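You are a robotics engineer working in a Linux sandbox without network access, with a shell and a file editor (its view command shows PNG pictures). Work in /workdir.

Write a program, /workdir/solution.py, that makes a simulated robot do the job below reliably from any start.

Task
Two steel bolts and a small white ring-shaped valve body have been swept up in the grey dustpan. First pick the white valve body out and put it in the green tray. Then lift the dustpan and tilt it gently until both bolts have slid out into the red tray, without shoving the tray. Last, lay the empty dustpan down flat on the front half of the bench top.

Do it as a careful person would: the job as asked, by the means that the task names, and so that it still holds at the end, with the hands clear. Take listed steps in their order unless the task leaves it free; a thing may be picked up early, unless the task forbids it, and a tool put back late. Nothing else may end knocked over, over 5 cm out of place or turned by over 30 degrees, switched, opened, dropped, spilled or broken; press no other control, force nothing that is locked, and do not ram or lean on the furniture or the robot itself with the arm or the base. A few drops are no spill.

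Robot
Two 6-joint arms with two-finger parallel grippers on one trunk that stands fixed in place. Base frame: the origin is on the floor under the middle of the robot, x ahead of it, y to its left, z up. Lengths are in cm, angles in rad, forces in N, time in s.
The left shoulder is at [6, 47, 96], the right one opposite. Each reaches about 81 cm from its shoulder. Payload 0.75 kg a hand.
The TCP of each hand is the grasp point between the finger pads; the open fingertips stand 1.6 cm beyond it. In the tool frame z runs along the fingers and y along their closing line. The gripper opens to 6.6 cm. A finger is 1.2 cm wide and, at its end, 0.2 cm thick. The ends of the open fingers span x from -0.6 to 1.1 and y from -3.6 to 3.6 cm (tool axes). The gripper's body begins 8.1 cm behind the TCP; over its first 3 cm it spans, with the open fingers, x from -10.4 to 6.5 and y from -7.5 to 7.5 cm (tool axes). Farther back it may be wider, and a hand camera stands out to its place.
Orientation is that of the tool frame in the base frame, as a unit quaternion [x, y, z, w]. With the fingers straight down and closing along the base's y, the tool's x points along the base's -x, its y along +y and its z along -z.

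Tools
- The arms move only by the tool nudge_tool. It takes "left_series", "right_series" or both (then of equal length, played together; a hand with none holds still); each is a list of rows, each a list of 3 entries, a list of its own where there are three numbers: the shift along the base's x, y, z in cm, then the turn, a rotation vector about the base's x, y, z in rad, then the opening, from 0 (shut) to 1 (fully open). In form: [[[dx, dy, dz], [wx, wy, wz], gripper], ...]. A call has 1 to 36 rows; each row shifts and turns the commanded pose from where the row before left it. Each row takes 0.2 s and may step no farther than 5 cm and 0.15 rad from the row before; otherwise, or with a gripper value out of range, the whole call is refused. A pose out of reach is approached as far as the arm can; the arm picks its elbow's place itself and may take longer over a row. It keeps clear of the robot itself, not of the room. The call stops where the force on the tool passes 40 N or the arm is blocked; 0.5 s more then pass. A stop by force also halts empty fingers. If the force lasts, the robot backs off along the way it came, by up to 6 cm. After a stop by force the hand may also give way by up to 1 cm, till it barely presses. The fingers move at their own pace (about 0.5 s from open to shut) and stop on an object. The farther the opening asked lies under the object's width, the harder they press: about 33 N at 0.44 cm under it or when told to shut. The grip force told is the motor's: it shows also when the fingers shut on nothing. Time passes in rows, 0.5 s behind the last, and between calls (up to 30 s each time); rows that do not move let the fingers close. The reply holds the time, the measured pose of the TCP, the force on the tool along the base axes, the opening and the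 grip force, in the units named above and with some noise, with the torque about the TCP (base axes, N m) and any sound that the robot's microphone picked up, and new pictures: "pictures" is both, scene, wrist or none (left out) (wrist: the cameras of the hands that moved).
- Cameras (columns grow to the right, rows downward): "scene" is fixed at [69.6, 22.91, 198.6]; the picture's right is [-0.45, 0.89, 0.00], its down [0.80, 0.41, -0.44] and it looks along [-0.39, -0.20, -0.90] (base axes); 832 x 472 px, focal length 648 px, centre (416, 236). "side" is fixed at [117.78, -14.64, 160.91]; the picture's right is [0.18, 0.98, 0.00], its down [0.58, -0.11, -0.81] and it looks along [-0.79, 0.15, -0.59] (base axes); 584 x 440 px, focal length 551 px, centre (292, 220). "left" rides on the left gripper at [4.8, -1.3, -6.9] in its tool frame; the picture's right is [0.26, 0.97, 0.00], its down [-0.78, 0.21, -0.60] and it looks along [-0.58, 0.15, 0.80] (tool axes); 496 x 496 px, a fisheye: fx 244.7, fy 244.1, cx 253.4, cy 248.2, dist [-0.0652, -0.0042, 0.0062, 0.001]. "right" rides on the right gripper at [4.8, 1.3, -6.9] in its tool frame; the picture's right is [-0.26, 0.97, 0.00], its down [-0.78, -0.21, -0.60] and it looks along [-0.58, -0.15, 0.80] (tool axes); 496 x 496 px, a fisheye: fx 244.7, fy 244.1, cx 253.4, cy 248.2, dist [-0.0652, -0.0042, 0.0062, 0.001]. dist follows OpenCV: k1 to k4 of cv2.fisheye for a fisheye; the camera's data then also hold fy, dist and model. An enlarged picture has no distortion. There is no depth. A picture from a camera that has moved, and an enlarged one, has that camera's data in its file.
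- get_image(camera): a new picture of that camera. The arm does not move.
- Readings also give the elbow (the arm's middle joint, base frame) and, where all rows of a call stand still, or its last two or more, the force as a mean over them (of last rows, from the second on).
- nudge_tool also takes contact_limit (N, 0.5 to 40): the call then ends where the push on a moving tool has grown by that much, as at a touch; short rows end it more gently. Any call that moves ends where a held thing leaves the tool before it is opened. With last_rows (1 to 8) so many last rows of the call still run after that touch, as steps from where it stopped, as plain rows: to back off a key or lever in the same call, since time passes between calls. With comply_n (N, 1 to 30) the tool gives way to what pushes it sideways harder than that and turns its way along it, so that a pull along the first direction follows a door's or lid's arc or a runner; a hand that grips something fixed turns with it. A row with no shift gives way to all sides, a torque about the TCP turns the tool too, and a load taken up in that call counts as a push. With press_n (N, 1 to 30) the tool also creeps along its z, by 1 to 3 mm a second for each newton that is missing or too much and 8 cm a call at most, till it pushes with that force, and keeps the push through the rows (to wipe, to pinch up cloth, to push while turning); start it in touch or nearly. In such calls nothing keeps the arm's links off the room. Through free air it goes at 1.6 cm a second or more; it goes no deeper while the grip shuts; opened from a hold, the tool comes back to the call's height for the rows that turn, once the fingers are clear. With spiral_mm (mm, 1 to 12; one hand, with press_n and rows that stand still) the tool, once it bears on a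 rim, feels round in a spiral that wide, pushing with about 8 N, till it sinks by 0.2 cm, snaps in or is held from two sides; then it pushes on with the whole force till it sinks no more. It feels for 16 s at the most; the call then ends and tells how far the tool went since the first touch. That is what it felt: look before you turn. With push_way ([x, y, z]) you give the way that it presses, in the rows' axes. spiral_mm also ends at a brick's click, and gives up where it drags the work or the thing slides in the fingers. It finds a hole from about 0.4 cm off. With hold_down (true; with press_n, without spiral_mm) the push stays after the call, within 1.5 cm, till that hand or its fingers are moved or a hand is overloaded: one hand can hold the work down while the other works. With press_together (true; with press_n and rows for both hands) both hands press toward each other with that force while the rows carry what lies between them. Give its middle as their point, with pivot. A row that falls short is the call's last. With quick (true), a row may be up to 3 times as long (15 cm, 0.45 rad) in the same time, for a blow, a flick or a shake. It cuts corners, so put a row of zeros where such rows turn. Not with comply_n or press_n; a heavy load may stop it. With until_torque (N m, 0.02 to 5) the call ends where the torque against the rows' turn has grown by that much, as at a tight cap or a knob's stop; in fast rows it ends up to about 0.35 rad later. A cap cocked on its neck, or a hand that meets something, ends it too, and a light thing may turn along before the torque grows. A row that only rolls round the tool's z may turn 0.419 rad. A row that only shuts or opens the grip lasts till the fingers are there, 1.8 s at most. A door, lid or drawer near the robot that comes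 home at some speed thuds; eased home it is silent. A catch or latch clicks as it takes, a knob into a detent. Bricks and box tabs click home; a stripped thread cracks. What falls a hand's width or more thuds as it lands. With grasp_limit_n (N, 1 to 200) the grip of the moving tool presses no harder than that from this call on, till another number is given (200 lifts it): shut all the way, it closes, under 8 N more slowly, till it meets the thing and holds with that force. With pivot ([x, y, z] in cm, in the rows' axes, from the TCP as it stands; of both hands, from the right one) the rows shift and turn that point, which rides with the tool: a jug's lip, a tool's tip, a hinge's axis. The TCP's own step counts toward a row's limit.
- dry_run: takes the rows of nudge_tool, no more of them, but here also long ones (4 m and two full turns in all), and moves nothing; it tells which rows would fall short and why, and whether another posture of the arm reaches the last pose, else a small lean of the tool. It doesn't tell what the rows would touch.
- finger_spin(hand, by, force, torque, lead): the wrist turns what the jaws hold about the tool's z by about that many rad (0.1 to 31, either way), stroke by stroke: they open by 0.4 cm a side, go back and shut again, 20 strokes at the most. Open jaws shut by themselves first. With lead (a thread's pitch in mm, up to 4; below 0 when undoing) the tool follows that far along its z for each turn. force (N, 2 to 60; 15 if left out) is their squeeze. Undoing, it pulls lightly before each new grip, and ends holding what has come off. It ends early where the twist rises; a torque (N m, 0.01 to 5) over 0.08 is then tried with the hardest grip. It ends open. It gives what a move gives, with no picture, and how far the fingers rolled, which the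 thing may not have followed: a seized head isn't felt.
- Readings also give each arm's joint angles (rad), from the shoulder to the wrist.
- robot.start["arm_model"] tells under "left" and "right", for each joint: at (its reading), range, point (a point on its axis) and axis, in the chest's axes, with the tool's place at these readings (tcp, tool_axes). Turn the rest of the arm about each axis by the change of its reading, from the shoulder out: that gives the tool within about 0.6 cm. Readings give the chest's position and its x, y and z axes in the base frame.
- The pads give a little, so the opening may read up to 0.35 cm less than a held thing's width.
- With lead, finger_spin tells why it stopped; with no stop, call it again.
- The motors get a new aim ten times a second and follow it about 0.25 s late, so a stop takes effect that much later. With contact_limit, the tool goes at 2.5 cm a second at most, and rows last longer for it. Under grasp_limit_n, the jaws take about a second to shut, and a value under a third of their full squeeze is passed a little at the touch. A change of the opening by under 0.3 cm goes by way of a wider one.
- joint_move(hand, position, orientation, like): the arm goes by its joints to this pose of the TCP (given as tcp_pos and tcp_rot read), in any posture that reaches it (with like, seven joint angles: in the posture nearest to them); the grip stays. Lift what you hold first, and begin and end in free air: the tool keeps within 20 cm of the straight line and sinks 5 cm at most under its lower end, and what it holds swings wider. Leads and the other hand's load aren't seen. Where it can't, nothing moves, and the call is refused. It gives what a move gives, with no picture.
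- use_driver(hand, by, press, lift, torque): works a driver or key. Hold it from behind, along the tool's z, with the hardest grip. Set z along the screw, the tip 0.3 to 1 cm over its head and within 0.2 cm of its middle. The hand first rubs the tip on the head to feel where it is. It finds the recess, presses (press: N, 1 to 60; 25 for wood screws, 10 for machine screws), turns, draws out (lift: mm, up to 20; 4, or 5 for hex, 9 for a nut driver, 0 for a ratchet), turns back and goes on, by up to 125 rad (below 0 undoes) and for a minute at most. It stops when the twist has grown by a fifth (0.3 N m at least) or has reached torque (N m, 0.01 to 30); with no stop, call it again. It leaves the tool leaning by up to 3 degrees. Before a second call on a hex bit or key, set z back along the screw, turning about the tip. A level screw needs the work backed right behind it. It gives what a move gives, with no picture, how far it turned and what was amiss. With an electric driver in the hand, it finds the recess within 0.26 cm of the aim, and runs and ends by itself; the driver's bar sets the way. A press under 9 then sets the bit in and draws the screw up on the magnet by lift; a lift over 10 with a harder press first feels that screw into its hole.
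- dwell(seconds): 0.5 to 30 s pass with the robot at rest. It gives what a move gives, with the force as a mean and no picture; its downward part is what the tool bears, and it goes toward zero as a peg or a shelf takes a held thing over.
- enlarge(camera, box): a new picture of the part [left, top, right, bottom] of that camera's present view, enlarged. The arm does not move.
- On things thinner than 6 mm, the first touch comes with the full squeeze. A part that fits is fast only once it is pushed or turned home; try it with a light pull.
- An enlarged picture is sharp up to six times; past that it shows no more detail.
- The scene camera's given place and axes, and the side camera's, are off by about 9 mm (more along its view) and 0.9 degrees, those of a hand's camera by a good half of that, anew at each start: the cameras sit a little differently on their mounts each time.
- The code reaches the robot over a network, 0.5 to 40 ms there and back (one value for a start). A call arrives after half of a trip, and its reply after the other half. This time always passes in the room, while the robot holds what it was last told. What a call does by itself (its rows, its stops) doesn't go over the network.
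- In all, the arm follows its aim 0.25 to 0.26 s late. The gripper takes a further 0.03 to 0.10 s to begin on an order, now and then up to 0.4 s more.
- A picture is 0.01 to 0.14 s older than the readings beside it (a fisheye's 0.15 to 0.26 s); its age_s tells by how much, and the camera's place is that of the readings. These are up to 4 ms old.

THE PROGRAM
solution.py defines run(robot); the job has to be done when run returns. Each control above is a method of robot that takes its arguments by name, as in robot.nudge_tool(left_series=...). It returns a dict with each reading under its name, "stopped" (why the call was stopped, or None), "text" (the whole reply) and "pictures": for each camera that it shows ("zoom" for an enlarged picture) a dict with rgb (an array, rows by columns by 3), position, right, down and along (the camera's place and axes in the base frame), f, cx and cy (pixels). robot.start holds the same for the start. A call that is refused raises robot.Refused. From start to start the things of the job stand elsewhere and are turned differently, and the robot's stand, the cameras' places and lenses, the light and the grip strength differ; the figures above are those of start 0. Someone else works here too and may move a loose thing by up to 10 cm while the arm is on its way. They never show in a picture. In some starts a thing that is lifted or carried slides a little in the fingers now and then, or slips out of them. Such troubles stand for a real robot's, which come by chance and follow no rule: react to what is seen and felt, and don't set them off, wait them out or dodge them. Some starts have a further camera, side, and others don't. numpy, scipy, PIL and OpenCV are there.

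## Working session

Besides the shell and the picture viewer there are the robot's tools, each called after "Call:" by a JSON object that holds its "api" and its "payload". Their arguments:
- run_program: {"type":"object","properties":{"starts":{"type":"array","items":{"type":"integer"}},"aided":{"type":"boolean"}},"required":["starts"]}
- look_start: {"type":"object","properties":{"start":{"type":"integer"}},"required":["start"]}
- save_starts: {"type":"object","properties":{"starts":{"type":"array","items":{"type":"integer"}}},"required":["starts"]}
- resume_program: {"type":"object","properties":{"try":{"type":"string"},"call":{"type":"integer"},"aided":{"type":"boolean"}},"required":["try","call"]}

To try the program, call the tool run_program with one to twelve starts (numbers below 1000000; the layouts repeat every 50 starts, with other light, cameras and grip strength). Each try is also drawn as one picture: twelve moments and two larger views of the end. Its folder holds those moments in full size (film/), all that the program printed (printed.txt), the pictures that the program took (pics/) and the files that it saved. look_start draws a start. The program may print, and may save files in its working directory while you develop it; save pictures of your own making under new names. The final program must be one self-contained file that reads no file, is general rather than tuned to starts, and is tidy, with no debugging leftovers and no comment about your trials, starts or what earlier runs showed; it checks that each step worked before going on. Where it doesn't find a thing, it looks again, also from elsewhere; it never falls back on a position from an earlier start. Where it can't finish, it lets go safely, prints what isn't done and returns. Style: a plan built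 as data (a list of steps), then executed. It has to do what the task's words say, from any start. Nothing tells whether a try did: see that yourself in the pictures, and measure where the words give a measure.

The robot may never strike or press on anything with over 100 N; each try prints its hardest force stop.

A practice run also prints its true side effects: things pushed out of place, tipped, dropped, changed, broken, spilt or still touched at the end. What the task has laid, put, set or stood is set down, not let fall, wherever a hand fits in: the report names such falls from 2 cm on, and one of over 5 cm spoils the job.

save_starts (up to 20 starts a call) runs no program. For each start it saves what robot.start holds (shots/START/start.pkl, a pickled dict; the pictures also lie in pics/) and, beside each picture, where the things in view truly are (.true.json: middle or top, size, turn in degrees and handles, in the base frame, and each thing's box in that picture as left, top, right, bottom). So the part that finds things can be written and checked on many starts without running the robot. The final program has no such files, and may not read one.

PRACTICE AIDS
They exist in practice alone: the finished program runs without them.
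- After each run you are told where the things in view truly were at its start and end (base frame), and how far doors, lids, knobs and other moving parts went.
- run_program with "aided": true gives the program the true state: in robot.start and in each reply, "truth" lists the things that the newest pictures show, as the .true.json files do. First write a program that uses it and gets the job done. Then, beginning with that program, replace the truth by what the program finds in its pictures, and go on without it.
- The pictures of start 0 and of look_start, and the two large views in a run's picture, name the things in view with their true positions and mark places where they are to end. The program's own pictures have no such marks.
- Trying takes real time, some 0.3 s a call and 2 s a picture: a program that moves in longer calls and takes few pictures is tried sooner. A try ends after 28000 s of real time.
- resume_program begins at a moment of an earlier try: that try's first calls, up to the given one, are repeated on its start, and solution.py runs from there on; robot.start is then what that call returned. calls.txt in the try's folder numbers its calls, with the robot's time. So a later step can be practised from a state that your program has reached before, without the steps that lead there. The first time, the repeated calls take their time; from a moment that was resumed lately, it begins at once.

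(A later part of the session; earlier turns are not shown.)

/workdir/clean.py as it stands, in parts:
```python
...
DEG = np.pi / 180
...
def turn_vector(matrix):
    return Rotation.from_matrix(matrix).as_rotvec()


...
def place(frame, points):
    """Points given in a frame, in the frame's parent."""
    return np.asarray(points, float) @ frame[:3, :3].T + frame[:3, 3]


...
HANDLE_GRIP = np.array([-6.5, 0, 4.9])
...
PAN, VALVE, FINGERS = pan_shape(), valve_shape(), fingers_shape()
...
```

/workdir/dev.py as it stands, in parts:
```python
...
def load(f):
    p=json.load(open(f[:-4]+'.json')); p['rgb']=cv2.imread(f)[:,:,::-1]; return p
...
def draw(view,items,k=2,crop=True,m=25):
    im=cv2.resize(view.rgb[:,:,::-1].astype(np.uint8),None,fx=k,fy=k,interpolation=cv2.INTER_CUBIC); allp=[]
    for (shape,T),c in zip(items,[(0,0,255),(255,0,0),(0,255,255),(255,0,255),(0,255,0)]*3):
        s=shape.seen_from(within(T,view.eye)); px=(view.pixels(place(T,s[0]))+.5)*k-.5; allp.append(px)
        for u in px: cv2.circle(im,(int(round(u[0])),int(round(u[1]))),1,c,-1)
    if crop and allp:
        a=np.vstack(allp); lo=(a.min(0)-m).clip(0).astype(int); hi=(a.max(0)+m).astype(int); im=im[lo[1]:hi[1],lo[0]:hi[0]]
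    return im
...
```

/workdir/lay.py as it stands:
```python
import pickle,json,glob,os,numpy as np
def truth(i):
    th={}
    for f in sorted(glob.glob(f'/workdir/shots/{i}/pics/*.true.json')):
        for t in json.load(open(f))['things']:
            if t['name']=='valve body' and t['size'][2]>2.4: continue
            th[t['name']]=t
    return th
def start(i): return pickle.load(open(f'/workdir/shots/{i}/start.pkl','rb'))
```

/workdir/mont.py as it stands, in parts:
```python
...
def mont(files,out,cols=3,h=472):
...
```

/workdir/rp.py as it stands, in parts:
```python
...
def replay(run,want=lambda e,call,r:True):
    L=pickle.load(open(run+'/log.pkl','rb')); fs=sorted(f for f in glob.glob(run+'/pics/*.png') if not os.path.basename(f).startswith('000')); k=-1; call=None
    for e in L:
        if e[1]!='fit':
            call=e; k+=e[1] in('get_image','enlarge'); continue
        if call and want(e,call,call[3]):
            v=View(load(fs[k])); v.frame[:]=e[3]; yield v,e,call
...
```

```bash
cd /workdir && cat src/f_plans.py src/g_job.py; cat devwrap.py
```

```text
# ---------------------------------------------------------------- choosing grasps and poses

PINCH = np.array([0.35, 0, 1.15])  # the point of the tool that holds the valve body
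PINCH_OPENING, HANDLE_OPENING = 4.8, 5.2
CARRY_PITCH, STEEPEST_PITCH = -3 * DEG, 36 * DEG
POUR_HEIGHT = 5.4  # of the lip over the bench
# The stages of the pour: the pan's pitch, and how fast (rad/s) it is reached.
TILTS = [(CARRY_PITCH, 0.12), (7 * DEG, 0.08), (15 * DEG, 0.06), (21 * DEG, 0.02), (27 * DEG, 0.02),
         (STEEPEST_PITCH, 0.03)]
# The hand's way to the handle, as shifts from the grip in the pan's frame.
HANDLE_APPROACH = np.array([(-8, -8, 1), (-3, -4, 0.2), (0, 0, 0)])
BOLT_ROW = np.array([0.9, 5.9])  # half size of the two bolts as they leave the lip


def rim_points(frame, corners):
    """Points along the upper rim of an upright box."""
    top = corners[[1, 3, 7, 5]]
    return place(frame, np.linspace(top, np.roll(top, 1, 0), 30).reshape(-1, 3))


def choose_pinch(arm, valve, obstacles):
    """The tool pose that holds the valve body within easy reach and clear of the obstacles."""
    outward = np.arctan2(*(valve - arm.shoulder)[1::-1])

    def pinch(choice):
        roll, lean = choice
        return anchored(pointing(outward + roll, lean), PINCH, valve + min(0.5, 1.6 * lean ** 2) * Z)

    def cost(choice):
        tool = pinch(choice)
        crowding = max(0, 1.4 - hand_clearance(tool, PINCH_OPENING, obstacles))
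        stretch = max(0, arm.posture(tool)[1] - EASY_REACH)
        return 2 * arm.strain(tool) + 3 * stretch ** 2 + 3 * crowding ** 2 + np.square(choice) @ (0.03, 1)

    return pinch(optimize.brute(cost, [(-1.7, 1.7), (0, 0.9)]))


def choose_release(arm, held, tray):
    """The tool pose that stands the valve body, which is at the tool's point `held`, in the green tray."""
    spot = place(tray, (TRAY_FLOOR + VALVE_HEIGHT / 2) * Z)
    rim = rim_points(tray, TRAY_BOXES["green"])
    tools = [anchored(turn(yaw * Z) @ arm.pose[:3, :3], held, spot) for yaw in np.arange(-90, 91, 10) * DEG]
    return min(tools, key=lambda tool: 3 * arm.strain(tool) + 0.2 * apart(tool, arm.pose)[1]
               - min(2, hand_clearance(tool, PINCH_OPENING, rim)))


def handle_grip(skew):
    """Tool pose in the pan's frame: one finger along the top of the handle, one along its underside."""
    rotation = turn(2 * DEG * Y) @ turn(skew * Z) @ turn(-90 * DEG * X) @ pointing(0, 90 * DEG)
    return anchored(rotation, (0.25, 0.3, -0.5), HANDLE_GRIP - 0.5 * X)


def falling_aside(bolts):
    """How far aside of the pan's middle the bolts will fall: they roll off the lip curving away from their heads."""
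    across, widths = np.unique(bolts[:, 1], return_counts=True)
    middle = (across[0] + across[-1]) / 2
    return middle - 1.8 * np.clip(2 * (np.average(across, weights=widths ** 4.0) - middle), -1, 1)


def pouring(tray, yaw, pitch, aside=0):
    """Pose of the pan with its lip just over the red tray; the bolts will fall `aside` of its middle."""
    lip = tray[:3, 3] - turn(yaw * Z) @ (3.2, aside, 0)
    lip[2] = BENCH_Z + np.interp(pitch, (CARRY_PITCH, 0, 15 * DEG), (CARRY_HEIGHT + 1.1, CARRY_HEIGHT, POUR_HEIGHT))
    return anchored(turn(yaw * Z) @ turn(pitch * Y), LIP, lip)


def choose_pouring_yaw(arm, pan, grip, trays):
    """Cost and heading of the best pour: within reach, the row of bolts well inside the rim."""
    inside = TRAY_BOXES["red"][-1, :2] - 0.3
    green_rim = rim_points(trays["green"], tray_corners("green"))

    def cost(yaw):
        tools = [pouring(trays["red"], yaw, pitch) @ grip for pitch in np.linspace(CARRY_PITCH, STEEPEST_PITCH, 3)]
        tools += [between(pan @ grip, tools[0], share) for share in (0.4, 0.6, 0.8)]
        room = (inside - abs(turn((yaw - heading(trays["red"])) * Z)[:2, :2]) @ BOLT_ROW).min()
        return 4 * max(map(arm.strain, tools)) - room + 0.5 * yaw ** 2 - min(2, hand_clearance(tools[0], 2, green_rim))

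    return min((cost(yaw), yaw) for yaw in np.arange(-90, 1, 3) * DEG)


def choose_handle_grip(arm, pan, trays):
    """The straightest grip, which is the firmest, with which the arm can both lift and pour."""
    def cost(skew):
        grip = handle_grip(skew)
        return 4 * arm.strain(pan @ grip) + choose_pouring_yaw(arm, pan, grip, trays)[0] + 5 * skew ** 2

    return handle_grip(min(np.arange(12, 31, 6) * DEG, key=cost))


def choose_resting_place(home, obstacles):
    """A flat pose of the pan a little short of its home, and as far aside as the obstacles ask."""
    local = within(home, obstacles)[:, :2]

    def cost(shift):
        gaps = local - local.clip(PAN_BOX[0, :2] + shift[:2], PAN_BOX[-1, :2] + shift[:2])
        return 0.1 * abs(shift[1]) - min(2, np.linalg.norm(gaps, axis=1).min())

    return home @ pose(min(box([-1], np.arange(-12, 12.1, 0.25), [0]), key=cost))


# ---------------------------------------------------------------- the job

class Job:
    """What is known about the things, and the actions of the plan."""

    def __init__(self, robot):
        self.camera = SceneCamera(robot)
        self.left, self.right = Arm(robot, "left"), Arm(robot, "right")
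        self.trays = {"red": None, "green": None}
        self.pan = self.pan_home = None
        self.grip = None  # the right tool's pose in the pan's frame
        self.held = None  # the valve body's middle in the left tool's frame
        self.contents = self.clutter = None

    # Looking.

    def search(self, what, finder, view, spot):
        """What the finder finds in the view, or else in a second one, or else from a hand above the spot."""
        found = finder(view)
        if found is None:
            found = finder(self.camera.zoom(spot, 30))
        if found is None:
            arm = self.left if spot[1] > 0 else self.right
            arm.grip(FULL_OPENING)
            arm.hover(pose(spot, pointing(arm.posture(pose(spot))[0][0], 0)))
            found = finder(arm.look())
            arm.park()
        expect(found is not None, f"no camera shows {what}")
        return found

    def survey(self):
        """With both arms out of the way, find the resting pan, what is in it, and the trays."""
        self.left.park()
        self.right.park()
        wide = self.camera.wide()
        self.pan = self.search("the dustpan", find_pan, wide, BENCH_FRONT)
        close = self.view_of_pan()
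        self.pan, share = Edges(close, PAN).fit(self.pan, leeway(1.5, 1.5, 3, 2), LIP / 2, tries=4000)
        expect(share > 0.55, "the dustpan does not show clearly")
        if self.pan_home is None:  # the pan lies on the bench, which tells the camera's true height and lean
            self.pan_home = laid_flat(self.pan, BENCH_Z)
            self.camera.correction = self.pan_home @ np.linalg.inv(self.pan)
            return self.survey()
        if lies_flat(self.pan):
            self.pan = laid_flat(self.pan, BENCH_Z)
        self.contents, self.clutter = things_in_pan(close, self.pan), clutter_around(wide, self.pan_home, self.pan)
        for (colour, last), side in zip(self.trays.items(), (-1, 1)):
            spot = place(self.pan, (12, 33 * side, 0)) if last is None else last[:3, 3]
            self.trays[colour] = self.search(f"the {colour} tray", partial(find_tray, colour, last), wide, spot)

    def view_of_pan(self):
        return self.camera.zoom(place(self.pan, np.vstack([PAN_BOX, HANDLE])), 2)

    def check_pan_unmoved(self):
        pan, share = Edges(self.view_of_pan(), PAN).fit(self.pan, leeway(0.3, 0.3, 0.5, 0.5))
        expect(share > 0.35 and pan_travel(self.pan, pan) < 1.5, "the dustpan has moved")

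    def follow_tray(self, view, colour):
        tray = find_tray(colour, self.trays[colour], view)
        if tray is None:
            tray = find_tray(colour, self.trays[colour], self.camera.wide())
        expect(tray is not None, f"the {colour} tray is out of sight")
        self.trays[colour] = tray

    def check_in_tray(self, what, colour, least_area):
        def finder(view):
            tray = find_tray(colour, self.trays[colour], view)
            return None if tray is None or things_in_tray(view, colour, tray) < least_area else tray

        spot = self.trays[colour][:3, 3]
        self.search(f"{what} in the {colour} tray", finder, self.camera.zoom(spot, 18), spot)

    def rims(self):
        return np.vstack([rim_points(tray, tray_corners(colour)) for colour, tray in self.trays.items()])

    # The valve body, with the left hand.

    def pick_valve(self):
        arm, middle = self.left, place(self.pan, LIP / 2)
        valve = self.search("the valve body", partial(find_valve, middle, 12), self.view_of_pan(), middle)
        others = place(self.pan, self.contents)
        others = others[np.linalg.norm(others - valve[:3, 3], axis=1) > 2.2]
        walls = place(self.pan, PAN.samples[PAN.samples[:, 0, 2] > 1, 0][::5])
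        obstacles = np.vstack([others, walls, self.rims()])
        lookout = arm.reachable(choose_pinch(arm, valve[:3, 3], obstacles) @ pose(-13 * Z))
        arm.grip(FULL_OPENING)
        arm.hover(lookout)
        arm.settle(lookout, tolerance=1)
        expect(arm.align(PAN, self.pan, READING_ERROR), "the dustpan is not where it was")
        pinch = choose_pinch(arm, valve[:3, 3], obstacles)
        arm.grip(PINCH_OPENING)
        for stand_off, spread in ((5, leeway(0.6, 0.3)), (2, leeway(0.3, 0.2))):
            arm.settle(arm.above(pinch, stand_off), speed=5)
            expect(arm.align(VALVE, valve, spread), "the valve body is not where it was")
        arm.settle(pinch, tolerance=0.25, speed=3)
        arm.grip(0)
        self.check_valve_held()
        self.held = within(arm.pose, valve[:3, 3]) * (1, 0, 1)
        arm.settle(arm.above(arm.pose, CARRY_HEIGHT), tolerance=0.7, speed=4)

    def check_valve_held(self):
        expect(1.9 < self.left.width < 3.3, "the valve body is not between the fingers")

    def set_valve_down(self):
        arm = self.left
        for _ in range(5):
            self.follow_tray(self.camera.zoom(self.trays["green"][:3, 3], 25), "green")
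            release = choose_release(arm, self.held, self.trays["green"])
            above = arm.above(release, CARRY_HEIGHT)
            arm.settle(above, tolerance=0.7, speed=7)
            self.check_valve_held()
            aligned = arm.align(TRAYS["green"], self.trays["green"], leeway(1.2, 0.7, 1.5, 1.5))
            if aligned and apart(arm.pose @ pose(PINCH), above @ pose(PINCH))[0] < 2:
                return arm.settle(release, speed=3)
        raise Setback("the hand does not get over the green tray")

    def release_valve(self):
        self.left.grip(PINCH_OPENING)
        self.left.park()

    def check_valve_in_tray(self):
        self.check_in_tray("the valve body", "green", 3)

    # The dustpan, with the right hand.

    def lift_pan(self):
        arm = self.right
        if arm.holding:
            return
        self.survey()
        if not lies_flat(self.pan):  # its lip rests on something, so it needs more room
            self.pan_home = self.pan_home @ pose(-X)
        self.grip = choose_handle_grip(arm, self.pan, self.trays)
        first, *others = (self.pan @ shifted(self.grip, shift) for shift in HANDLE_APPROACH)
        arm.grip(FULL_OPENING)
        arm.hover(first)
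        self.check_pan_unmoved()
        arm.settle(first, tolerance=1)
        expect(arm.align(PAN, self.pan, READING_ERROR), "the dustpan is not where it was")
        arm.grip(HANDLE_OPENING)
        for stop in others:
            arm.settle(stop, speed=4)
            self.check_pan_unmoved()
            expect(arm.align(PAN, self.pan, leeway(0.6, 0.5, 1.2, 1.2)), "the handle is not where it was")
        arm.settle(self.pan @ self.grip)
        arm.grip(0)
        self.check_pan_held()
        self.grip = np.linalg.inv(self.pan) @ arm.pose
        self.pan = self.pan @ pose(-1.5 * X)  # frees the lip from what stands before it
        arm.move(self.pan @ self.grip, speed=2)
        raised = laid_flat(self.pan, BENCH_Z + CARRY_HEIGHT) @ pose(rotation=turn(CARRY_PITCH * Y))
        self.carry(lambda: raised, speed=3)

    def check_pan_held(self):
        expect(1.9 < self.right.width < 3.0, "the dustpan's handle is not squarely between the fingers")

    def follow_pan(self):
        """See how the carried pan sits in the hand, what lies in it and where the red tray is."""
        expect(self.right.holding, "the dustpan has slipped out")
        guess = self.right.pose @ np.linalg.inv(self.grip)
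        view = self.camera.zoom(np.vstack([place(guess, PAN_BOX), place(self.trays["red"], tray_corners("red"))]), 4)
        edges = Edges(view, PAN)
        pan, share = edges.fit(guess, leeway(1, 1, 2.5, 3), HANDLE_GRIP, tries=4000)
        if share < 0.7:
            pan, share = edges.fit(guess, leeway(1.5, 1.5, 8, 12), HANDLE_GRIP, tries=30000)
        expect(share > 0.45, "the dustpan has swung round in the fingers")
        self.pan, self.grip = pan, np.linalg.inv(pan) @ self.right.pose
        self.contents = things_in_pan(view, pan)
        self.follow_tray(view, "red")

    def carry(self, goal, speed=4.0, turn_speed=0.12, tolerance=1.0):
        """Bring the pan to the pose that goal() gives, leg by leg, with a look after each."""
        for _ in range(8):
            way = pan_travel(self.pan, goal())
            if way < tolerance:
                return
            stop = between(self.pan @ self.grip, goal() @ self.grip, 1 / np.ceil(way / 22))
            self.right.settle(stop, 0.6, within(self.grip, LIP), speed=speed, turn_speed=turn_speed)
            self.follow_pan()
        expect(pan_travel(self.pan, goal()) < tolerance + 1, "the dustpan does not follow the hand")

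    def pour_bolts(self):
        _, yaw = choose_pouring_yaw(self.right, self.pan, self.grip, self.trays)
        sightings, aside = [], 0
        for pitch, turn_speed in TILTS:
            self.check_pan_held()
            if len(self.contents):
                sightings.append(falling_aside(self.contents))
                aside = np.median(sightings[-3:])
            elif pitch == STEEPEST_PITCH:
                break
            self.carry(lambda: pouring(self.trays["red"], yaw, pitch, aside), turn_speed=turn_speed, tolerance=0.8)
        self.right.move(shifted(self.right.pose, 2 * Z), speed=3)
        self.carry(lambda: shifted(pouring(self.trays["red"], yaw, 0, aside), 3 * Z), tolerance=3)

    def check_pan_empty(self):
        expect(len(self.contents) == 0, "something is still in the dustpan")

    def lay_pan_down(self):
        arm = self.right
        if not arm.holding:
            return
        rest = choose_resting_place(self.pan_home, np.vstack([self.clutter, self.rims()]))
        self.carry(lambda: shifted(rest, (CARRY_HEIGHT + 1) * Z), tolerance=1.5)
        self.carry(lambda: shifted(rest, 1.5 * Z), speed=3, tolerance=0.8)
        for _ in range(3):
            arm.move(shifted(rest @ self.grip, -0.2 * Z), speed=1.5)
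            self.follow_pan()
            if place(self.pan, PAN_BOX)[:, 2].min() < BENCH_Z + 0.5:
                return arm.grip(HANDLE_OPENING)
        raise Setback("the dustpan does not come down onto the bench")

    def release_pan(self):
        """Draw the open fingers off the handle along the way they came."""
        arm = self.right
        arm.grip(HANDLE_OPENING)
        if arm.pose[2, 3] < TRAVEL_Z - 6:
            start = arm.pose
            for shift in HANDLE_APPROACH[1::-1]:
                arm.settle(shifted(start, turn(heading(self.pan) * Z) @ shift), tolerance=0.7, speed=4)
        arm.park()

    def check_pan_flat(self):
        expect(lies_flat(self.pan), "the dustpan does not lie flat")

    def check_bolts_in_tray(self):
        self.check_in_tray("both bolts", "red", 4.8)

    def put_things_back(self):
        self.left.put_back()
        self.right.put_back()


# ---------------------------------------------------------------- the plan

Step = namedtuple("Step", "goal actions attempts")

PLAN = [
    Step("put the valve body in the green tray",
         [Job.survey, Job.pick_valve, Job.check_valve_held, Job.set_valve_down, Job.release_valve,
          Job.check_valve_in_tray], attempts=5),
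    Step("pour both bolts into the red tray",
         [Job.lift_pan, Job.pour_bolts, Job.check_pan_empty], attempts=4),
    Step("lay the dustpan flat on the bench",
         [Job.lift_pan, Job.lay_pan_down, Job.release_pan, Job.survey, Job.check_pan_flat], attempts=3),
    Step("confirm that the parts lie in their trays",
         [Job.check_pan_empty, Job.check_valve_in_tray, Job.check_bolts_in_tray], attempts=1),
]

# After a setback each of these is tried, so that both hands end empty and clear.
LETTING_GO = [Job.lay_pan_down, Job.put_things_back, Job.release_valve, Job.release_pan]


def run(robot):
    job = Job(robot)

    def attempt(goal, actions):
        try:
            for action in actions:
                action(job)
        except (Setback, robot.Refused) as trouble:
            print(f"Could not {goal}: {trouble}")
            return False
        return True

    for number, step in enumerate(PLAN):
        for _ in range(step.attempts):
            if attempt(step.goal, step.actions):
                break
            for action in LETTING_GO:
                attempt("let go", [action])
        else:
            print("Not done:", "; ".join(left.goal for left in PLAN[number:]))
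            return


# ==== dev
import pickle as _pk, time as _tm
np.set_printoptions(precision=2,suppress=True,linewidth=220)
_LOG=[]; _TR={}
def _ps(T): return '%s%s'%(T[:3,3],Rotation.from_matrix(T[:3,:3]).as_euler('ZYX',degrees=True).round(1))
class _R:
    def __init__(s,r): s._r=r; s.start=r.start; s.Refused=r.Refused; s.n=0
    def __getattr__(s,name):
        def call(**kw):
            r=getattr(s._r,name)(**kw); s.n+=1
            _LOG.append((s.n,name,kw,{k:v for k,v in r.items() if k!='pictures'}))
            h=kw.get('hand') or ('left' if 'left_series' in kw else 'right' if 'right_series' in kw else None)
            if h:
                d=np.sum([x[0] for x in kw[h+'_series']],0) if name=='nudge_tool' else ''
                print('  #%d t%.0f'%(s.n,r['t']),name[:5],h[0],d,'->',np.array(r[h+'_tcp_pos']),'F',np.round(r[h+'_contact_force']),'w',r[h+'_grip_width'],r['stopped'] or '',*[(k,v) for k,v in r.items() if 'sound' in k or 'heard' in k or 'reach' in k])
            else:
                print('  #%d'%s.n,name,kw['camera'],' | '.join('%s %s y%d t%d z%s'%(t['name'][:5],t['centre'],t['yaw'],t['tilt'],t['foot_top_z'][0]) for t in r.get('truth',[]) if t['name'] in('dustpan','bolt','valve body','scrap tray','passed tray') and _new(t)))
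            return r
        return call
def _new(t):
    k=(t['name'],tuple(t['centre']),t['yaw']); n=k not in _TR; _TR[k]=1; return n
_fit=Edges.fit
GREEN,RED=TRAYS['green'],TRAYS['red']
def _fit2(s,guess,spread,*a,**k):
    T,sh=_fit(s,guess,spread,*a,**k); nm=[n for n,v in globals().items() if v is s.shape and (not v.colour or s.view.fisheye is not None)]
    if nm: print('     fit',nm[0],_ps(T),'d',T[:3,3]-guess[:3,3],(turn_vector(T[:3,:3]@guess[:3,:3].T)/DEG).round(1),'share %.2f'%sh); _LOG.append((0,'fit',nm[0],s.view.frame.copy(),guess,T,sh))
    return T,sh
Edges.fit=_fit2
def _wrap(name,fmt):
    f=globals()[name]
    def g(*a,**k):
        r=f(*a,**k); print('    ',name,fmt(r,*a)); return r
    globals()[name]=g
_wrap('find_tray',lambda r,*a:(a[0],None if r is None else _ps(r)))
_wrap('things_in_tray',lambda r,*a:r)
_wrap('things_in_pan',lambda r,*a:(round(len(r)*.04,1),r.min(0)[:2],r.max(0)[:2]) if len(r) else 0)
_wrap('choose_pinch',lambda r,arm,v,o,*a:(r[:3,2],r[:3,1],round(arm.posture(r)[1],1),round(hand_clearance(r,PINCH_OPENING,o),2)))
_mv=Arm.move
def _mv2(s,goal,*a,**k):
    _mv(s,goal,*a,**k); print('       miss',s.pose[:3,3]-goal[:3,3])
Arm.move=_mv2
_wrap('choose_handle_grip',lambda r,*a:round(np.arcsin(r[1,2])/DEG))
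_wrap('choose_resting_place',lambda r,f,*a:within(f,r[:3,3]))
def _act(f):
    def act(job): print('==',f.__name__); f(job)
    return act
PLAN=[s._replace(actions=[_act(f) for f in s.actions]) for s in PLAN]; LETTING_GO=[_act(f) for f in LETTING_GO]
_run=run
def run(robot):
    t0=_tm.process_time()
    try: _run(_R(robot))
    except Exception:
        import traceback; print(traceback.format_exc())
    finally:
        _pk.dump(_LOG,open('log.pkl','wb')); print('cpu %.0f'%(_tm.process_time()-t0)); print('\n'*3000)
```

```bash
cd /workdir && cat rp.py dev.py sm.py t8.py pr.sh ed.py mont.py; ls runs | tail -50
```

```text
from dev import *
def replay(run,want=lambda e,call,r:True):
    L=pickle.load(open(run+'/log.pkl','rb')); fs=sorted(f for f in glob.glob(run+'/pics/*.png') if not os.path.basename(f).startswith('000')); k=-1; call=None
    for e in L:
        if e[1]!='fit':
            call=e; k+=e[1] in('get_image','enlarge'); continue
        if call and want(e,call,call[3]):
            v=View(load(fs[k])); v.frame[:]=e[3]; yield v,e,call
if __name__=='__main__':
    ims=[draw(v,[(globals()[e[2]],e[5])],2,False) for v,e,c in replay(sys.argv[1],lambda e,c,r:c[2]['camera']!='scene')]
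    mont(ims,'pics/b.png',4,560)
import glob,pickle,time,json,sys,os
for f in sorted(glob.glob('/workdir/src/[a-f]_*.py')): exec(compile(open(f).read(),f,'exec'))
from lay import truth,start
from mont import mont
np.set_printoptions(precision=2,suppress=True,linewidth=200)
def load(f):
    p=json.load(open(f[:-4]+'.json')); p['rgb']=cv2.imread(f)[:,:,::-1]; return p
def true_pan(i):
    t=truth(i)['dustpan']; return pose(np.array(t['centre'])+[-4.52,0,-3.2])
def draw(view,items,k=2,crop=True,m=25):
    im=cv2.resize(view.rgb[:,:,::-1].astype(np.uint8),None,fx=k,fy=k,interpolation=cv2.INTER_CUBIC); allp=[]
    for (shape,T),c in zip(items,[(0,0,255),(255,0,0),(0,255,255),(255,0,255),(0,255,0)]*3):
        s=shape.seen_from(within(T,view.eye)); px=(view.pixels(place(T,s[0]))+.5)*k-.5; allp.append(px)
        for u in px: cv2.circle(im,(int(round(u[0])),int(round(u[1]))),1,c,-1)
    if crop and allp:
        a=np.vstack(allp); lo=(a.min(0)-m).clip(0).astype(int); hi=(a.max(0)+m).astype(int); im=im[lo[1]:hi[1],lo[0]:hi[0]]
    return im
def ps(T): return '%s %s'%(T[:3,3],Rotation.from_matrix(T[:3,:3]).as_euler('ZYX',degrees=True).round(1))
def rd(r,h): return pose(r[h+'_tcp_pos'],Rotation.from_quat(r[h+'_tcp_rot']).as_matrix())
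# one-line summaries of dev runs
import sys,re,glob,numpy as np
for run in sys.argv[1:]:
    t=open(run+'/printed.txt').read(); sec={}
    for m in re.finditer(r'== (\w+)\n(.*?)(?=\n?== |\Z)',t,re.S): sec.setdefault(m[1],[]).append(m[2])
    sh=lambda n,s:[float(x) for x in re.findall(r'fit %s .* share ([\d.]+)'%n,s)]
    mn=lambda l:'%.2f'%min(l) if l else '-'
    hand=lambda h,n:[float(x) for x in re.findall(r'get_image %s.*\n\s+fit %s .* share ([\d.]+)'%(h,n),t)]
    zoom=[float(x) for x in re.findall(r'enlarge scene.*\n\s+fit PAN .* share ([\d.]+)',t)]
    miss=np.array([[float(v) for v in x.split()] for x in re.findall(r'miss \[(.*?)\]',t)]) if 'miss' in t else np.zeros((1,3))
    F=[np.linalg.norm([float(v) for v in x.split()]) for x in re.findall(r' F \[(.*?)\]',t)]
    print(run.split('/')[-1],'Lpan',mn(hand('left','PAN')),'valve',mn(sh('VALVE',t)),'green',mn(sh('GREEN',t)),'Rpan',mn(hand('right','PAN')),'zoom',mn(zoom),'missz %.1f/%.1f'%(miss[:,2].min(),miss[:,2].max()),'F%.0f'%max(F),'tray',[round(float(x),1) for x in re.findall(r'things_in_tray ([\d.]+)',t)],'skew',re.findall(r'handle_grip (\d+)',t),re.findall(r'cpu \d+',t))
    for l in t.splitlines():
        if re.search('Could not|Not done|Error|reach|None',l): print('    ',l[:170])
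from dev import *
# slides: change of the pan's pose in the fingers between looks, and of the grip widths
for run in sys.argv[1:]:
    L=pickle.load(open(run+'/log.pkl','rb')); w={'left':[],'right':[]}; d=[]; held=False
    for e in L:
        if e[1]=='nudge_tool':
            for h in w:
                if h+'_series' in e[2]:
                    if e[2][h+'_series'][0][2]==0: w[h].append(e[3][h+'_grip_width'])
                    if h=='right': held=e[2][h+'_series'][0][2]==0
        if e[1]=='fit' and e[2]=='PAN' and held: d.append((np.linalg.norm(place(e[5],HANDLE_GRIP)-place(e[4],HANDLE_GRIP)),apart(e[4],e[5])[1]/DEG))
    if d: print(run[5:],np.max(d[1:],0),*['%.2f-%.2f'%(min(v),max(v)) for v in w.values()],end=' | ')
R=${1:-$(ls -d /workdir/runs/* | tail -1)}; grep -v "^$" $R/printed.txt | sed 's/ T \[[^]]*\]//; s/  \[\]$//' | cut -c1-${2:-175}
def sub(f,a,b):
    import glob
    f=glob.glob('/workdir/src/%s_*.py'%f)[0] if len(f)==1 else f
    s=open(f).read(); assert s.count(a)==1,(f,a,s.count(a)); open(f,'w').write(s.replace(a,b))
import sys,cv2,numpy as np
def mont(files,out,cols=3,h=472):
    ims=[]
    for f in files:
        im=cv2.imread(f) if isinstance(f,str) else f
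        s=h/im.shape[0]; im=cv2.resize(im,None,fx=s,fy=s,interpolation=cv2.INTER_AREA if s<1 else cv2.INTER_CUBIC)[:h]
        if isinstance(f,str): cv2.putText(im,'/'.join(f.split('/')[-3::2])[:-4],(5,16),0,.5,(0,0,255),1)
        ims.append(im)
    rows=[np.hstack(ims[i:i+cols]) for i in range(0,len(ims),cols)]
    W=max(r.shape[1] for r in rows)
    cv2.imwrite(out,np.vstack([np.pad(r,((0,0),(0,W-r.shape[1]),(0,0))) for r in rows]))
if __name__=='__main__':
    mont(sys.argv[4:],sys.argv[1],int(sys.argv[2]),int(sys.argv[3]))
013_start1
013_start15
013_start2
013_start21
013_start23
013_start4
014_start1
014_start10
014_start11
014_start2
014_start21
014_start4
014_start7
014_start8
015_start18
015_start19
015_start2
015_start21
015_start22
015_start37
016_start12
016_start13
016_start14
016_start16
016_start18
016_start20
016_start24
016_start3
016_start5
016_start9
017_start3
018_start3
019_start1003
019_start113
019_start2017
019_start230
019_start31022
019_start354
019_start500026
019_start777
020_start25
020_start28
020_start29
020_start31
020_start32
020_start33
020_start34
020_start35
020_start36
020_start38
```

```bash
cd /workdir && sh pr.sh runs/020_start32 200 | sed -n '/== lift_pan/,$p' | head -70
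```

```text
== lift_pan
  #29 get_image scene 
     fit PAN [38.56  1.53 88.  ][-0.1  0.   0. ] d [0.56 1.53 0.  ] [ 0.   0.  -0.1] share 0.90
  #30 enlarge scene 
     fit PAN [38.56  1.42 88.02][-0.1  0.   0.1] d [-0.   -0.12  0.02] [0.1 0.  0.1] share 0.93
     things_in_pan (6.2, array([ 8. , -5.7]), array([8.8, 5.9]))
     find_tray ('red', '[ 49.56 -31.39  88.  ][114.2   0.    0. ]')
     find_tray ('green', '[39.19 38.5  88.  ][14.7  0.   0. ]')
     choose_handle_grip 12
  #31 t65 joint r  -> [ 24.18  -6.35 110.75] F [ 0. -1.  5.] w 6.6 
  #32 enlarge scene 
     fit PAN [38.56  1.42 88.02][-0.1  0.   0. ] d [ 0.   -0.    0.02] [0. 0. 0.] share 0.94
  #33 t69 nudge r [ -0.19   0.16 -16.55] -> [23.99 -6.01 94.21] F [2. 3. 5.] w 6.6 
       miss [-0.01  0.2   0.03]
  #34 get_image right 
     fit PAN [38.37  1.15 88.32][ 1.8 -0.7 -0. ] d [-0.19 -0.27  0.32] [-0.  -0.7  1.9] share 0.75
  #35 t72 nudge r [0. 0. 0.] -> [23.91 -6.01 94.17] F [-0.  4.  4.] w 5.21 
  #36 t74 nudge r [ 5.05  3.31 -0.43] -> [28.75 -3.21 93.45] F [ -4. -14.   5.] w 5.21 
       miss [-0.22 -0.25 -0.08]
  #37 enlarge scene 
     fit PAN [38.57  1.42 88.  ][-0.1 -0.   0. ] d [ 0.01  0.   -0.  ] [ 0. -0. -0.] share 0.95
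  #38 get_image right 
     fit PAN [38.54  1.38 87.98][ 0.1 -0.1 -0.1] d [-0.02 -0.04 -0.02] [-0.1 -0.1  0.2] share 0.73
  #39 t79 nudge r [ 3.2   4.19 -0.16] -> [31.97  1.2  93.2 ] F [ -4. -13.   6.] w 5.21 
       miss [ 0.02  0.22 -0.09]
  #40 enlarge scene 
     fit PAN [38.57  1.42 87.98][-0.1 -0.   0. ] d [ 0.01  0.   -0.02] [ 0. -0.  0.] share 0.90
  #41 get_image right 
     fit PAN [38.54  2.06 88.29][-2.6  0.8 -0.5] d [-0.02  0.64  0.29] [-0.4  0.8 -2.5] share 0.74
  #42 t82 nudge r [0.02 0.75 0.48] -> [32.21  1.89 93.55] F [ -1. -16.   5.] w 5.21 
       miss [ 0.22 -0.06 -0.13]
  #43 t84 nudge r [0. 0. 0.] -> [32.2   1.78 93.25] F [-1. -4.  2.] w 2.15 
  #44 t85 nudge r [-1.52 -0.14  1.27] -> [30.69  1.88 93.06] F [ 3. 14. -9.] w 2.15 
       miss [-0.01  0.1  -0.19]
  #45 t89 nudge r [-0.22  0.01  6.47] -> [30.4   1.88 98.59] F [  1.   7. -13.] w 2.21 
       miss [-0.06  0.1  -0.62]
  #46 t90 nudge r [ 0.05 -0.19  0.48] -> [30.37  1.98 99.16] F [  2.  15. -11.] w 2.21 
       miss [-0.09  0.2  -0.05]
  #47 enlarge scene 
     fit PAN [37.12  1.73 94.17][-5.5  0.1  9.1] d [ 0.15  0.06 -0.07] [ 9.1  2.6 -5.5] share 0.88
     things_in_pan (6.2, array([ 8.6, -6.9]), array([10.6,  4.3]))
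     find_tray ('red', '[ 49.57 -31.46  88.  ][114.1   0.    0. ]')
  #48 t94 nudge r [-0.27 -0.22 -0.2 ] -> [30.08  1.78 99.19] F [  0.  19. -12.] w 2.24 
       miss [-0.02  0.02  0.23]
  #49 enlarge scene 
     fit PAN [37.1   2.2  94.47][12.7  0.3 -4.5] d [ 0.05  0.72 -0.07] [-5.3  2.9 12.7] share 0.80
     things_in_pan (7.0, array([ 8.6, -6.9]), array([10.6,  4.7]))
     find_tray ('red', '[ 49.56 -31.47  88.  ][114.1   0.    0. ]')
  #50 t99 nudge r [-0.19  0.76 -1.85] -> [30.09  2.16 99.11] F [  1. -18.   1.] w 2.18 
       miss [ 0.24 -0.08  0.44]
  #51 t100 nudge r [-0.24  0.08 -0.44] -> [29.88  2.26 98.7 ] F [  0. -18.   2.] w 2.18 
       miss [0.03 0.02 0.03]
  #52 enlarge scene 
     fit PAN [37.06  1.89 94.42][-4.1 -3.4 -0.3] d [-0.04  0.51  0.04] [ 0.1 -0.  -3.8] share 0.07
     fit PAN [35.75  5.87 93.92][49.5 -0.2 -6.7] d [-1.36  4.49 -0.46] [-7.3  0.2 49.6] share 0.84
     things_in_pan (5.9, array([ 8.8, -6.7]), array([10.8,  4.7]))
     find_tray ('red', '[ 49.56 -31.46  88.  ][114.   0.   0.]')
  #53 t110 nudge r [0.14 0.41 0.13] -> [29.82  2.86 98.66] F [ -2. -30.   0.] w 2.18 
       miss [-0.2   0.19 -0.17]
  #54 enlarge scene 
     fit PAN [36.    4.75 94.18][27.4 -2.1 -3.2] d [-0.78  0.8   0.16] [0.7 0.5 2.3] share 0.91
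     things_in_pan (6.4, array([ 8.6, -6.7]), array([10.6,  4.7]))
     find_tray ('red', '[ 49.56 -31.46  88.  ][114.1   0.    0. ]')
  #55 t117 nudge r [ 0.73 -0.6   2.52] -> [29.73  1.03 99.75] F [ -1. -13.  -1.] w 2.18 
       miss [-0.83 -1.33  1.02]
  #56 t118 nudge r [ 0.85  1.47 -3.31] -> [29.67  0.93 99.25] F [1. 5. 2.] w 2.18  ('right hand out of reach, approached as far as the arm can', 'row 2 (row 2: joint 2 at its end (1 is at the shoulder
       miss [-0.89 -1.43  0.52]
Could not pour both bolts into the red tray: the right hand does not get to its place
== lay_pan_down
     choose_resting_place [-1.   -2.25  0.  ]
```

```bash
cd /workdir && cat > t9.py <<'E'
from dev import *
# corrections of the right wrist fits (at the handle's grip point) and the first shifts in the hand
for run in sys.argv[1:]:
    L=pickle.load(open(run+'/log.pkl','rb')); cam=None; out=[]; held=False; d=[]
    for e in L:
        if e[1] in('get_image','enlarge'): cam=e[2]['camera']
        if e[1]=='nudge_tool' and 'right_series' in e[2]: held=e[2]['right_series'][0][2]==0
        if e[1]=='fit' and e[2]=='PAN':
            x=place(e[5],HANDLE_GRIP)-place(e[4],HANDLE_GRIP); r=turn_vector(e[5][:3,:3]@e[4][:3,:3].T)/DEG
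            if cam=='right': out.append('y%+.2f z%+.2f yaw%+.1f s%.2f'%(x[1],x[2],r[2],e[6]))
            elif held: d.append(r)
    print(run[5:].ljust(15),' | '.join(out[1:3]),'  lift',d[0].round(1) if d else '', 'later',abs(np.array(d[1:])).max(0).round(1) if len(d)>1 else '')
E
python3 t9.py runs/01[4-9]* runs/020*
```

```text
014_start1      y+0.06 z+0.09 yaw-0.5 s0.82 | y-0.09 z-0.05 yaw-0.7 s0.74   lift [ 0.2 -0.8  1.2] later [2.  1.7 1.8]
014_start10     y+0.16 z-0.36 yaw-1.2 s0.64 | y-0.48 z-0.01 yaw+0.5 s0.69   lift [-1.4  4.5  2.2] later [0.9 2.  2. ]
014_start11     y+0.08 z-0.61 yaw+0.6 s0.68 | y-0.41 z-0.11 yaw+1.1 s0.80   lift [-1.8  3.8  1.5] later [0.5 0.5 0.9]
014_start2      y-0.14 z-0.05 yaw+0.4 s0.80 | y+0.27 z+0.02 yaw-0.7 s0.75   lift [-1.5  4.3  2.5] later [0.6 3.5 1.9]
014_start21     y-0.02 z+0.02 yaw-0.2 s0.88 | y+2.50 z-0.13 yaw-0.2 s0.74   lift  later 
014_start4      y+0.04 z-0.15 yaw+0.2 s0.80 | y-0.44 z+0.01 yaw+0.7 s0.75   lift [-2.1  3.4  0.4] later [0.4 0.1 0.7]
014_start7      y-0.15 z-0.07 yaw+0.0 s0.84 | y-0.42 z-0.07 yaw+0.9 s0.81   lift [ 1.1 -0.4 -0.3] later [0.5 0.4 0.9]
014_start8      y+0.13 z-0.04 yaw-0.2 s0.81 | y-0.45 z-0.04 yaw+0.7 s0.71   lift [-1.6  2.6  0.7] later [0.8 3.3 2. ]
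015_start18     y-0.31 z+0.03 yaw+0.6 s0.83 | y-0.07 z-0.07 yaw+0.6 s0.77   lift [-0.4  0.5  0.1] later [0.5 0.3 0.3]
015_start19     y-0.16 z-0.19 yaw+0.2 s0.83 | y-0.10 z-0.20 yaw+0.3 s0.74   lift [-1.5  3.   0.5] later [1.1 4.1 2.5]
015_start2      y-0.17 z-0.04 yaw+0.8 s0.84 | y-0.32 z-0.02 yaw-1.5 s0.74   lift [0.1 0.6 0.4] later [0.6 1.  1.6]
015_start21     y+0.06 z-0.21 yaw-0.4 s0.86 | y-0.42 z-0.04 yaw+0.4 s0.70   lift [-1.1  1.   1.5] later [0.4 0.8 1.4]
015_start22     y+0.10 z-0.08 yaw-0.5 s0.81 | y-0.01 z-0.06 yaw+1.2 s0.72   lift [-0.2 -0.5  0.1] later [0.4 2.1 1.2]
015_start37     y-0.09 z-0.17 yaw+0.3 s0.85 | y-0.32 z-0.00 yaw+0.4 s0.69   lift [-0.9  5.2  5.7] later [2.5 2.7 0.4]
016_start12     y+0.00 z+0.03 yaw+0.3 s0.86 | y-0.25 z-0.03 yaw+0.6 s0.77   lift [ 0.6  0.3 -0.1] later [0.4 0.6 2.1]
016_start13        lift  later 
016_start14     y-0.23 z-0.04 yaw-0.1 s0.87 | y-0.40 z-0.10 yaw+1.3 s0.71   lift [-1.6  2.4  1.2] later [0.6 1.6 0.8]
016_start16     y+0.04 z-0.09 yaw-0.4 s0.84 | y-0.47 z-0.18 yaw+0.7 s0.78   lift [-0.5 -0.8 -0.1] later [0.4 4.9 0.6]
016_start18     y-0.13 z-0.09 yaw-0.3 s0.87 | y+0.83 z+0.03 yaw+2.6 s0.68   lift [-0.   0.2  0.1] later [1.1 1.1 2.5]
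016_start20     y+0.12 z+0.02 yaw-0.2 s0.83 | y-0.37 z+0.03 yaw+0.8 s0.63   lift [ 0.3 -0.8 -0.3] later [0.7 1.6 1.2]
016_start24     y-0.01 z-0.04 yaw-0.2 s0.82 | y-0.40 z-0.08 yaw+0.4 s0.79   lift [-1.   0.5  0.8] later [0.6 1.3 1.2]
016_start3      y+0.02 z-0.05 yaw+0.0 s0.83 | y-0.11 z-0.06 yaw+1.6 s0.70   lift [-2.   3.9  0.9] later [0.4 0.7 0.8]
016_start5      y+0.11 z+0.04 yaw-0.3 s0.83 | y+0.06 z-0.06 yaw+1.4 s0.70   lift [-1.2  2.9  1.3] later [0.8 1.9 3.3]
016_start9      y+0.03 z-0.09 yaw-0.4 s0.84 | y-0.34 z-0.07 yaw+0.3 s0.75   lift [-0.   0.6 -0.3] later [0.7 1.  0.5]Traceback (most recent call last):
  File "/workdir/t9.py", line 4, in <module>
    L=pickle.load(open(run+'/log.pkl','rb')); cam=None; out=[]; held=False; d=[]
                  ~~~~^^^^^^^^^^^^^^^^^^^^^
FileNotFoundError: [Errno 2] No such file or directory: 'runs/017_start3/log.pkl'
```

```bash
cd /workdir && python3 t9.py runs/019* runs/020*
```

```text
019_start1003   y-0.03 z+0.02 yaw-0.1 s0.82 | y-0.08 z-0.07 yaw+1.7 s0.67   lift [-0.9  0.3  1.5] later [0.3 0.4 0.8]
019_start113    y+0.07 z-0.08 yaw-0.1 s0.80 | y-0.38 z-0.09 yaw+0.9 s0.73   lift [-0.9  3.   0.4] later [0.7 3.3 1.5]
019_start2017   y+0.09 z-0.10 yaw-0.3 s0.89 | y-0.47 z-0.00 yaw+0.5 s0.76   lift [ 0.1 -0.   0.3] later [1.5 2.1 0.7]
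019_start230    y+0.05 z+0.09 yaw-0.6 s0.87 | y-0.11 z+0.01 yaw-0.2 s0.76   lift [0.2 1.8 0.3] later [0.5 1.1 1.5]
019_start31022  y+0.09 z+0.01 yaw-0.0 s0.83 | y-0.32 z+0.00 yaw+0.3 s0.78   lift [ 0.1 -0.1  0.1] later [0.5 1.9 1.3]
019_start354    y+0.15 z-1.08 yaw-0.5 s0.64 | y-0.54 z-0.13 yaw+0.9 s0.75   lift [ 0.2 -1.4 -0.4] later [0.9 2.1 0.6]
019_start500026 y+0.06 z-0.05 yaw-0.0 s0.87 | y-0.51 z-0.12 yaw+0.3 s0.75   lift [-0.3  0.6  0.5] later [1.4 3.1 3.6]
019_start777    y+0.07 z-0.26 yaw-0.2 s0.84 | y-0.07 z-0.07 yaw+0.5 s0.71   lift [0.3 0.8 0.1] later [0.5 0.8 1.3]
020_start25     y+0.04 z-0.54 yaw+0.3 s0.62 | y-0.56 z+0.02 yaw+1.2 s0.67   lift [-0.6  3.5 -0.3] later [0.7 2.9 2.5]
020_start28     y+0.04 z+0.11 yaw-0.4 s0.86 | y-0.18 z+0.02 yaw-0.1 s0.71   lift [-0.5  1.4  1.7] later [0.8 3.2 3. ]
020_start29     y-0.33 z-0.08 yaw+0.3 s0.79 | y+0.44 z+0.02 yaw-2.1 s0.62   lift [ 0.2  0.1 -0.2] later [1.  2.9 0.4]
020_start31     y-0.01 z-0.16 yaw-0.4 s0.68 | y+0.85 z+0.22 yaw-2.6 s0.64   lift [ 0.1 -0.2 -0.3] later [1.3 2.7 0.4]
020_start32     y-0.04 z-0.04 yaw+0.2 s0.73 | y+0.96 z+0.38 yaw-2.5 s0.74   lift [ 9.1  2.6 -5.5] later [ 7.3  2.9 49.6]
020_start33     y+0.16 z-0.37 yaw-0.9 s0.71 | y-0.11 z-0.05 yaw+0.2 s0.71   lift [ 0.3 -0.4  0.1] later [0.3 0.4 0.8]
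020_start34     y-0.04 z-0.06 yaw-0.1 s0.81 | y-0.11 z-0.10 yaw+0.3 s0.77   lift [-0.2 -0.7  0.1] later [0.6 1.  0.8]
020_start35     y+0.17 z+0.19 yaw-0.6 s0.86 | y-0.20 z+0.06 yaw-0.4 s0.68   lift [-0.3  2.   1.4] later [0.9 1.9 2.3]
020_start36     y+0.13 z+0.04 yaw-0.6 s0.81 | y-0.37 z+0.08 yaw+0.4 s0.77   lift [ 0.2  0.3 -0.2] later [0.4 1.6 1. ]
020_start38     y-0.03 z-0.30 yaw-0.7 s0.87 | y-0.16 z-0.09 yaw-0.0 s0.72   lift [-0.5  0.2  1.2] later [1.3 1.8 0.5]
```

```bash
cd /workdir && cat > t10.py <<'E'
from rp import *
ims=[]
for run in sys.argv[1:]:
    l=[(v,e) for v,e,c in replay(run,lambda e,c,r:c[2]['camera']=='right' and e[2]=='PAN')]
    v,e=l[2]; im=draw(v,[(PAN,e[5]),(PAN,e[4])],2,False); cv2.putText(im,run[5:],(10,40),0,1.2,(0,0,255),2); ims.append(im)
mont(ims,'pics/b.png',2,760)
E
python3 t10.py runs/020_start32 runs/016_start16 runs/016_start18 runs/016_start5
```

```text
(no output)
```

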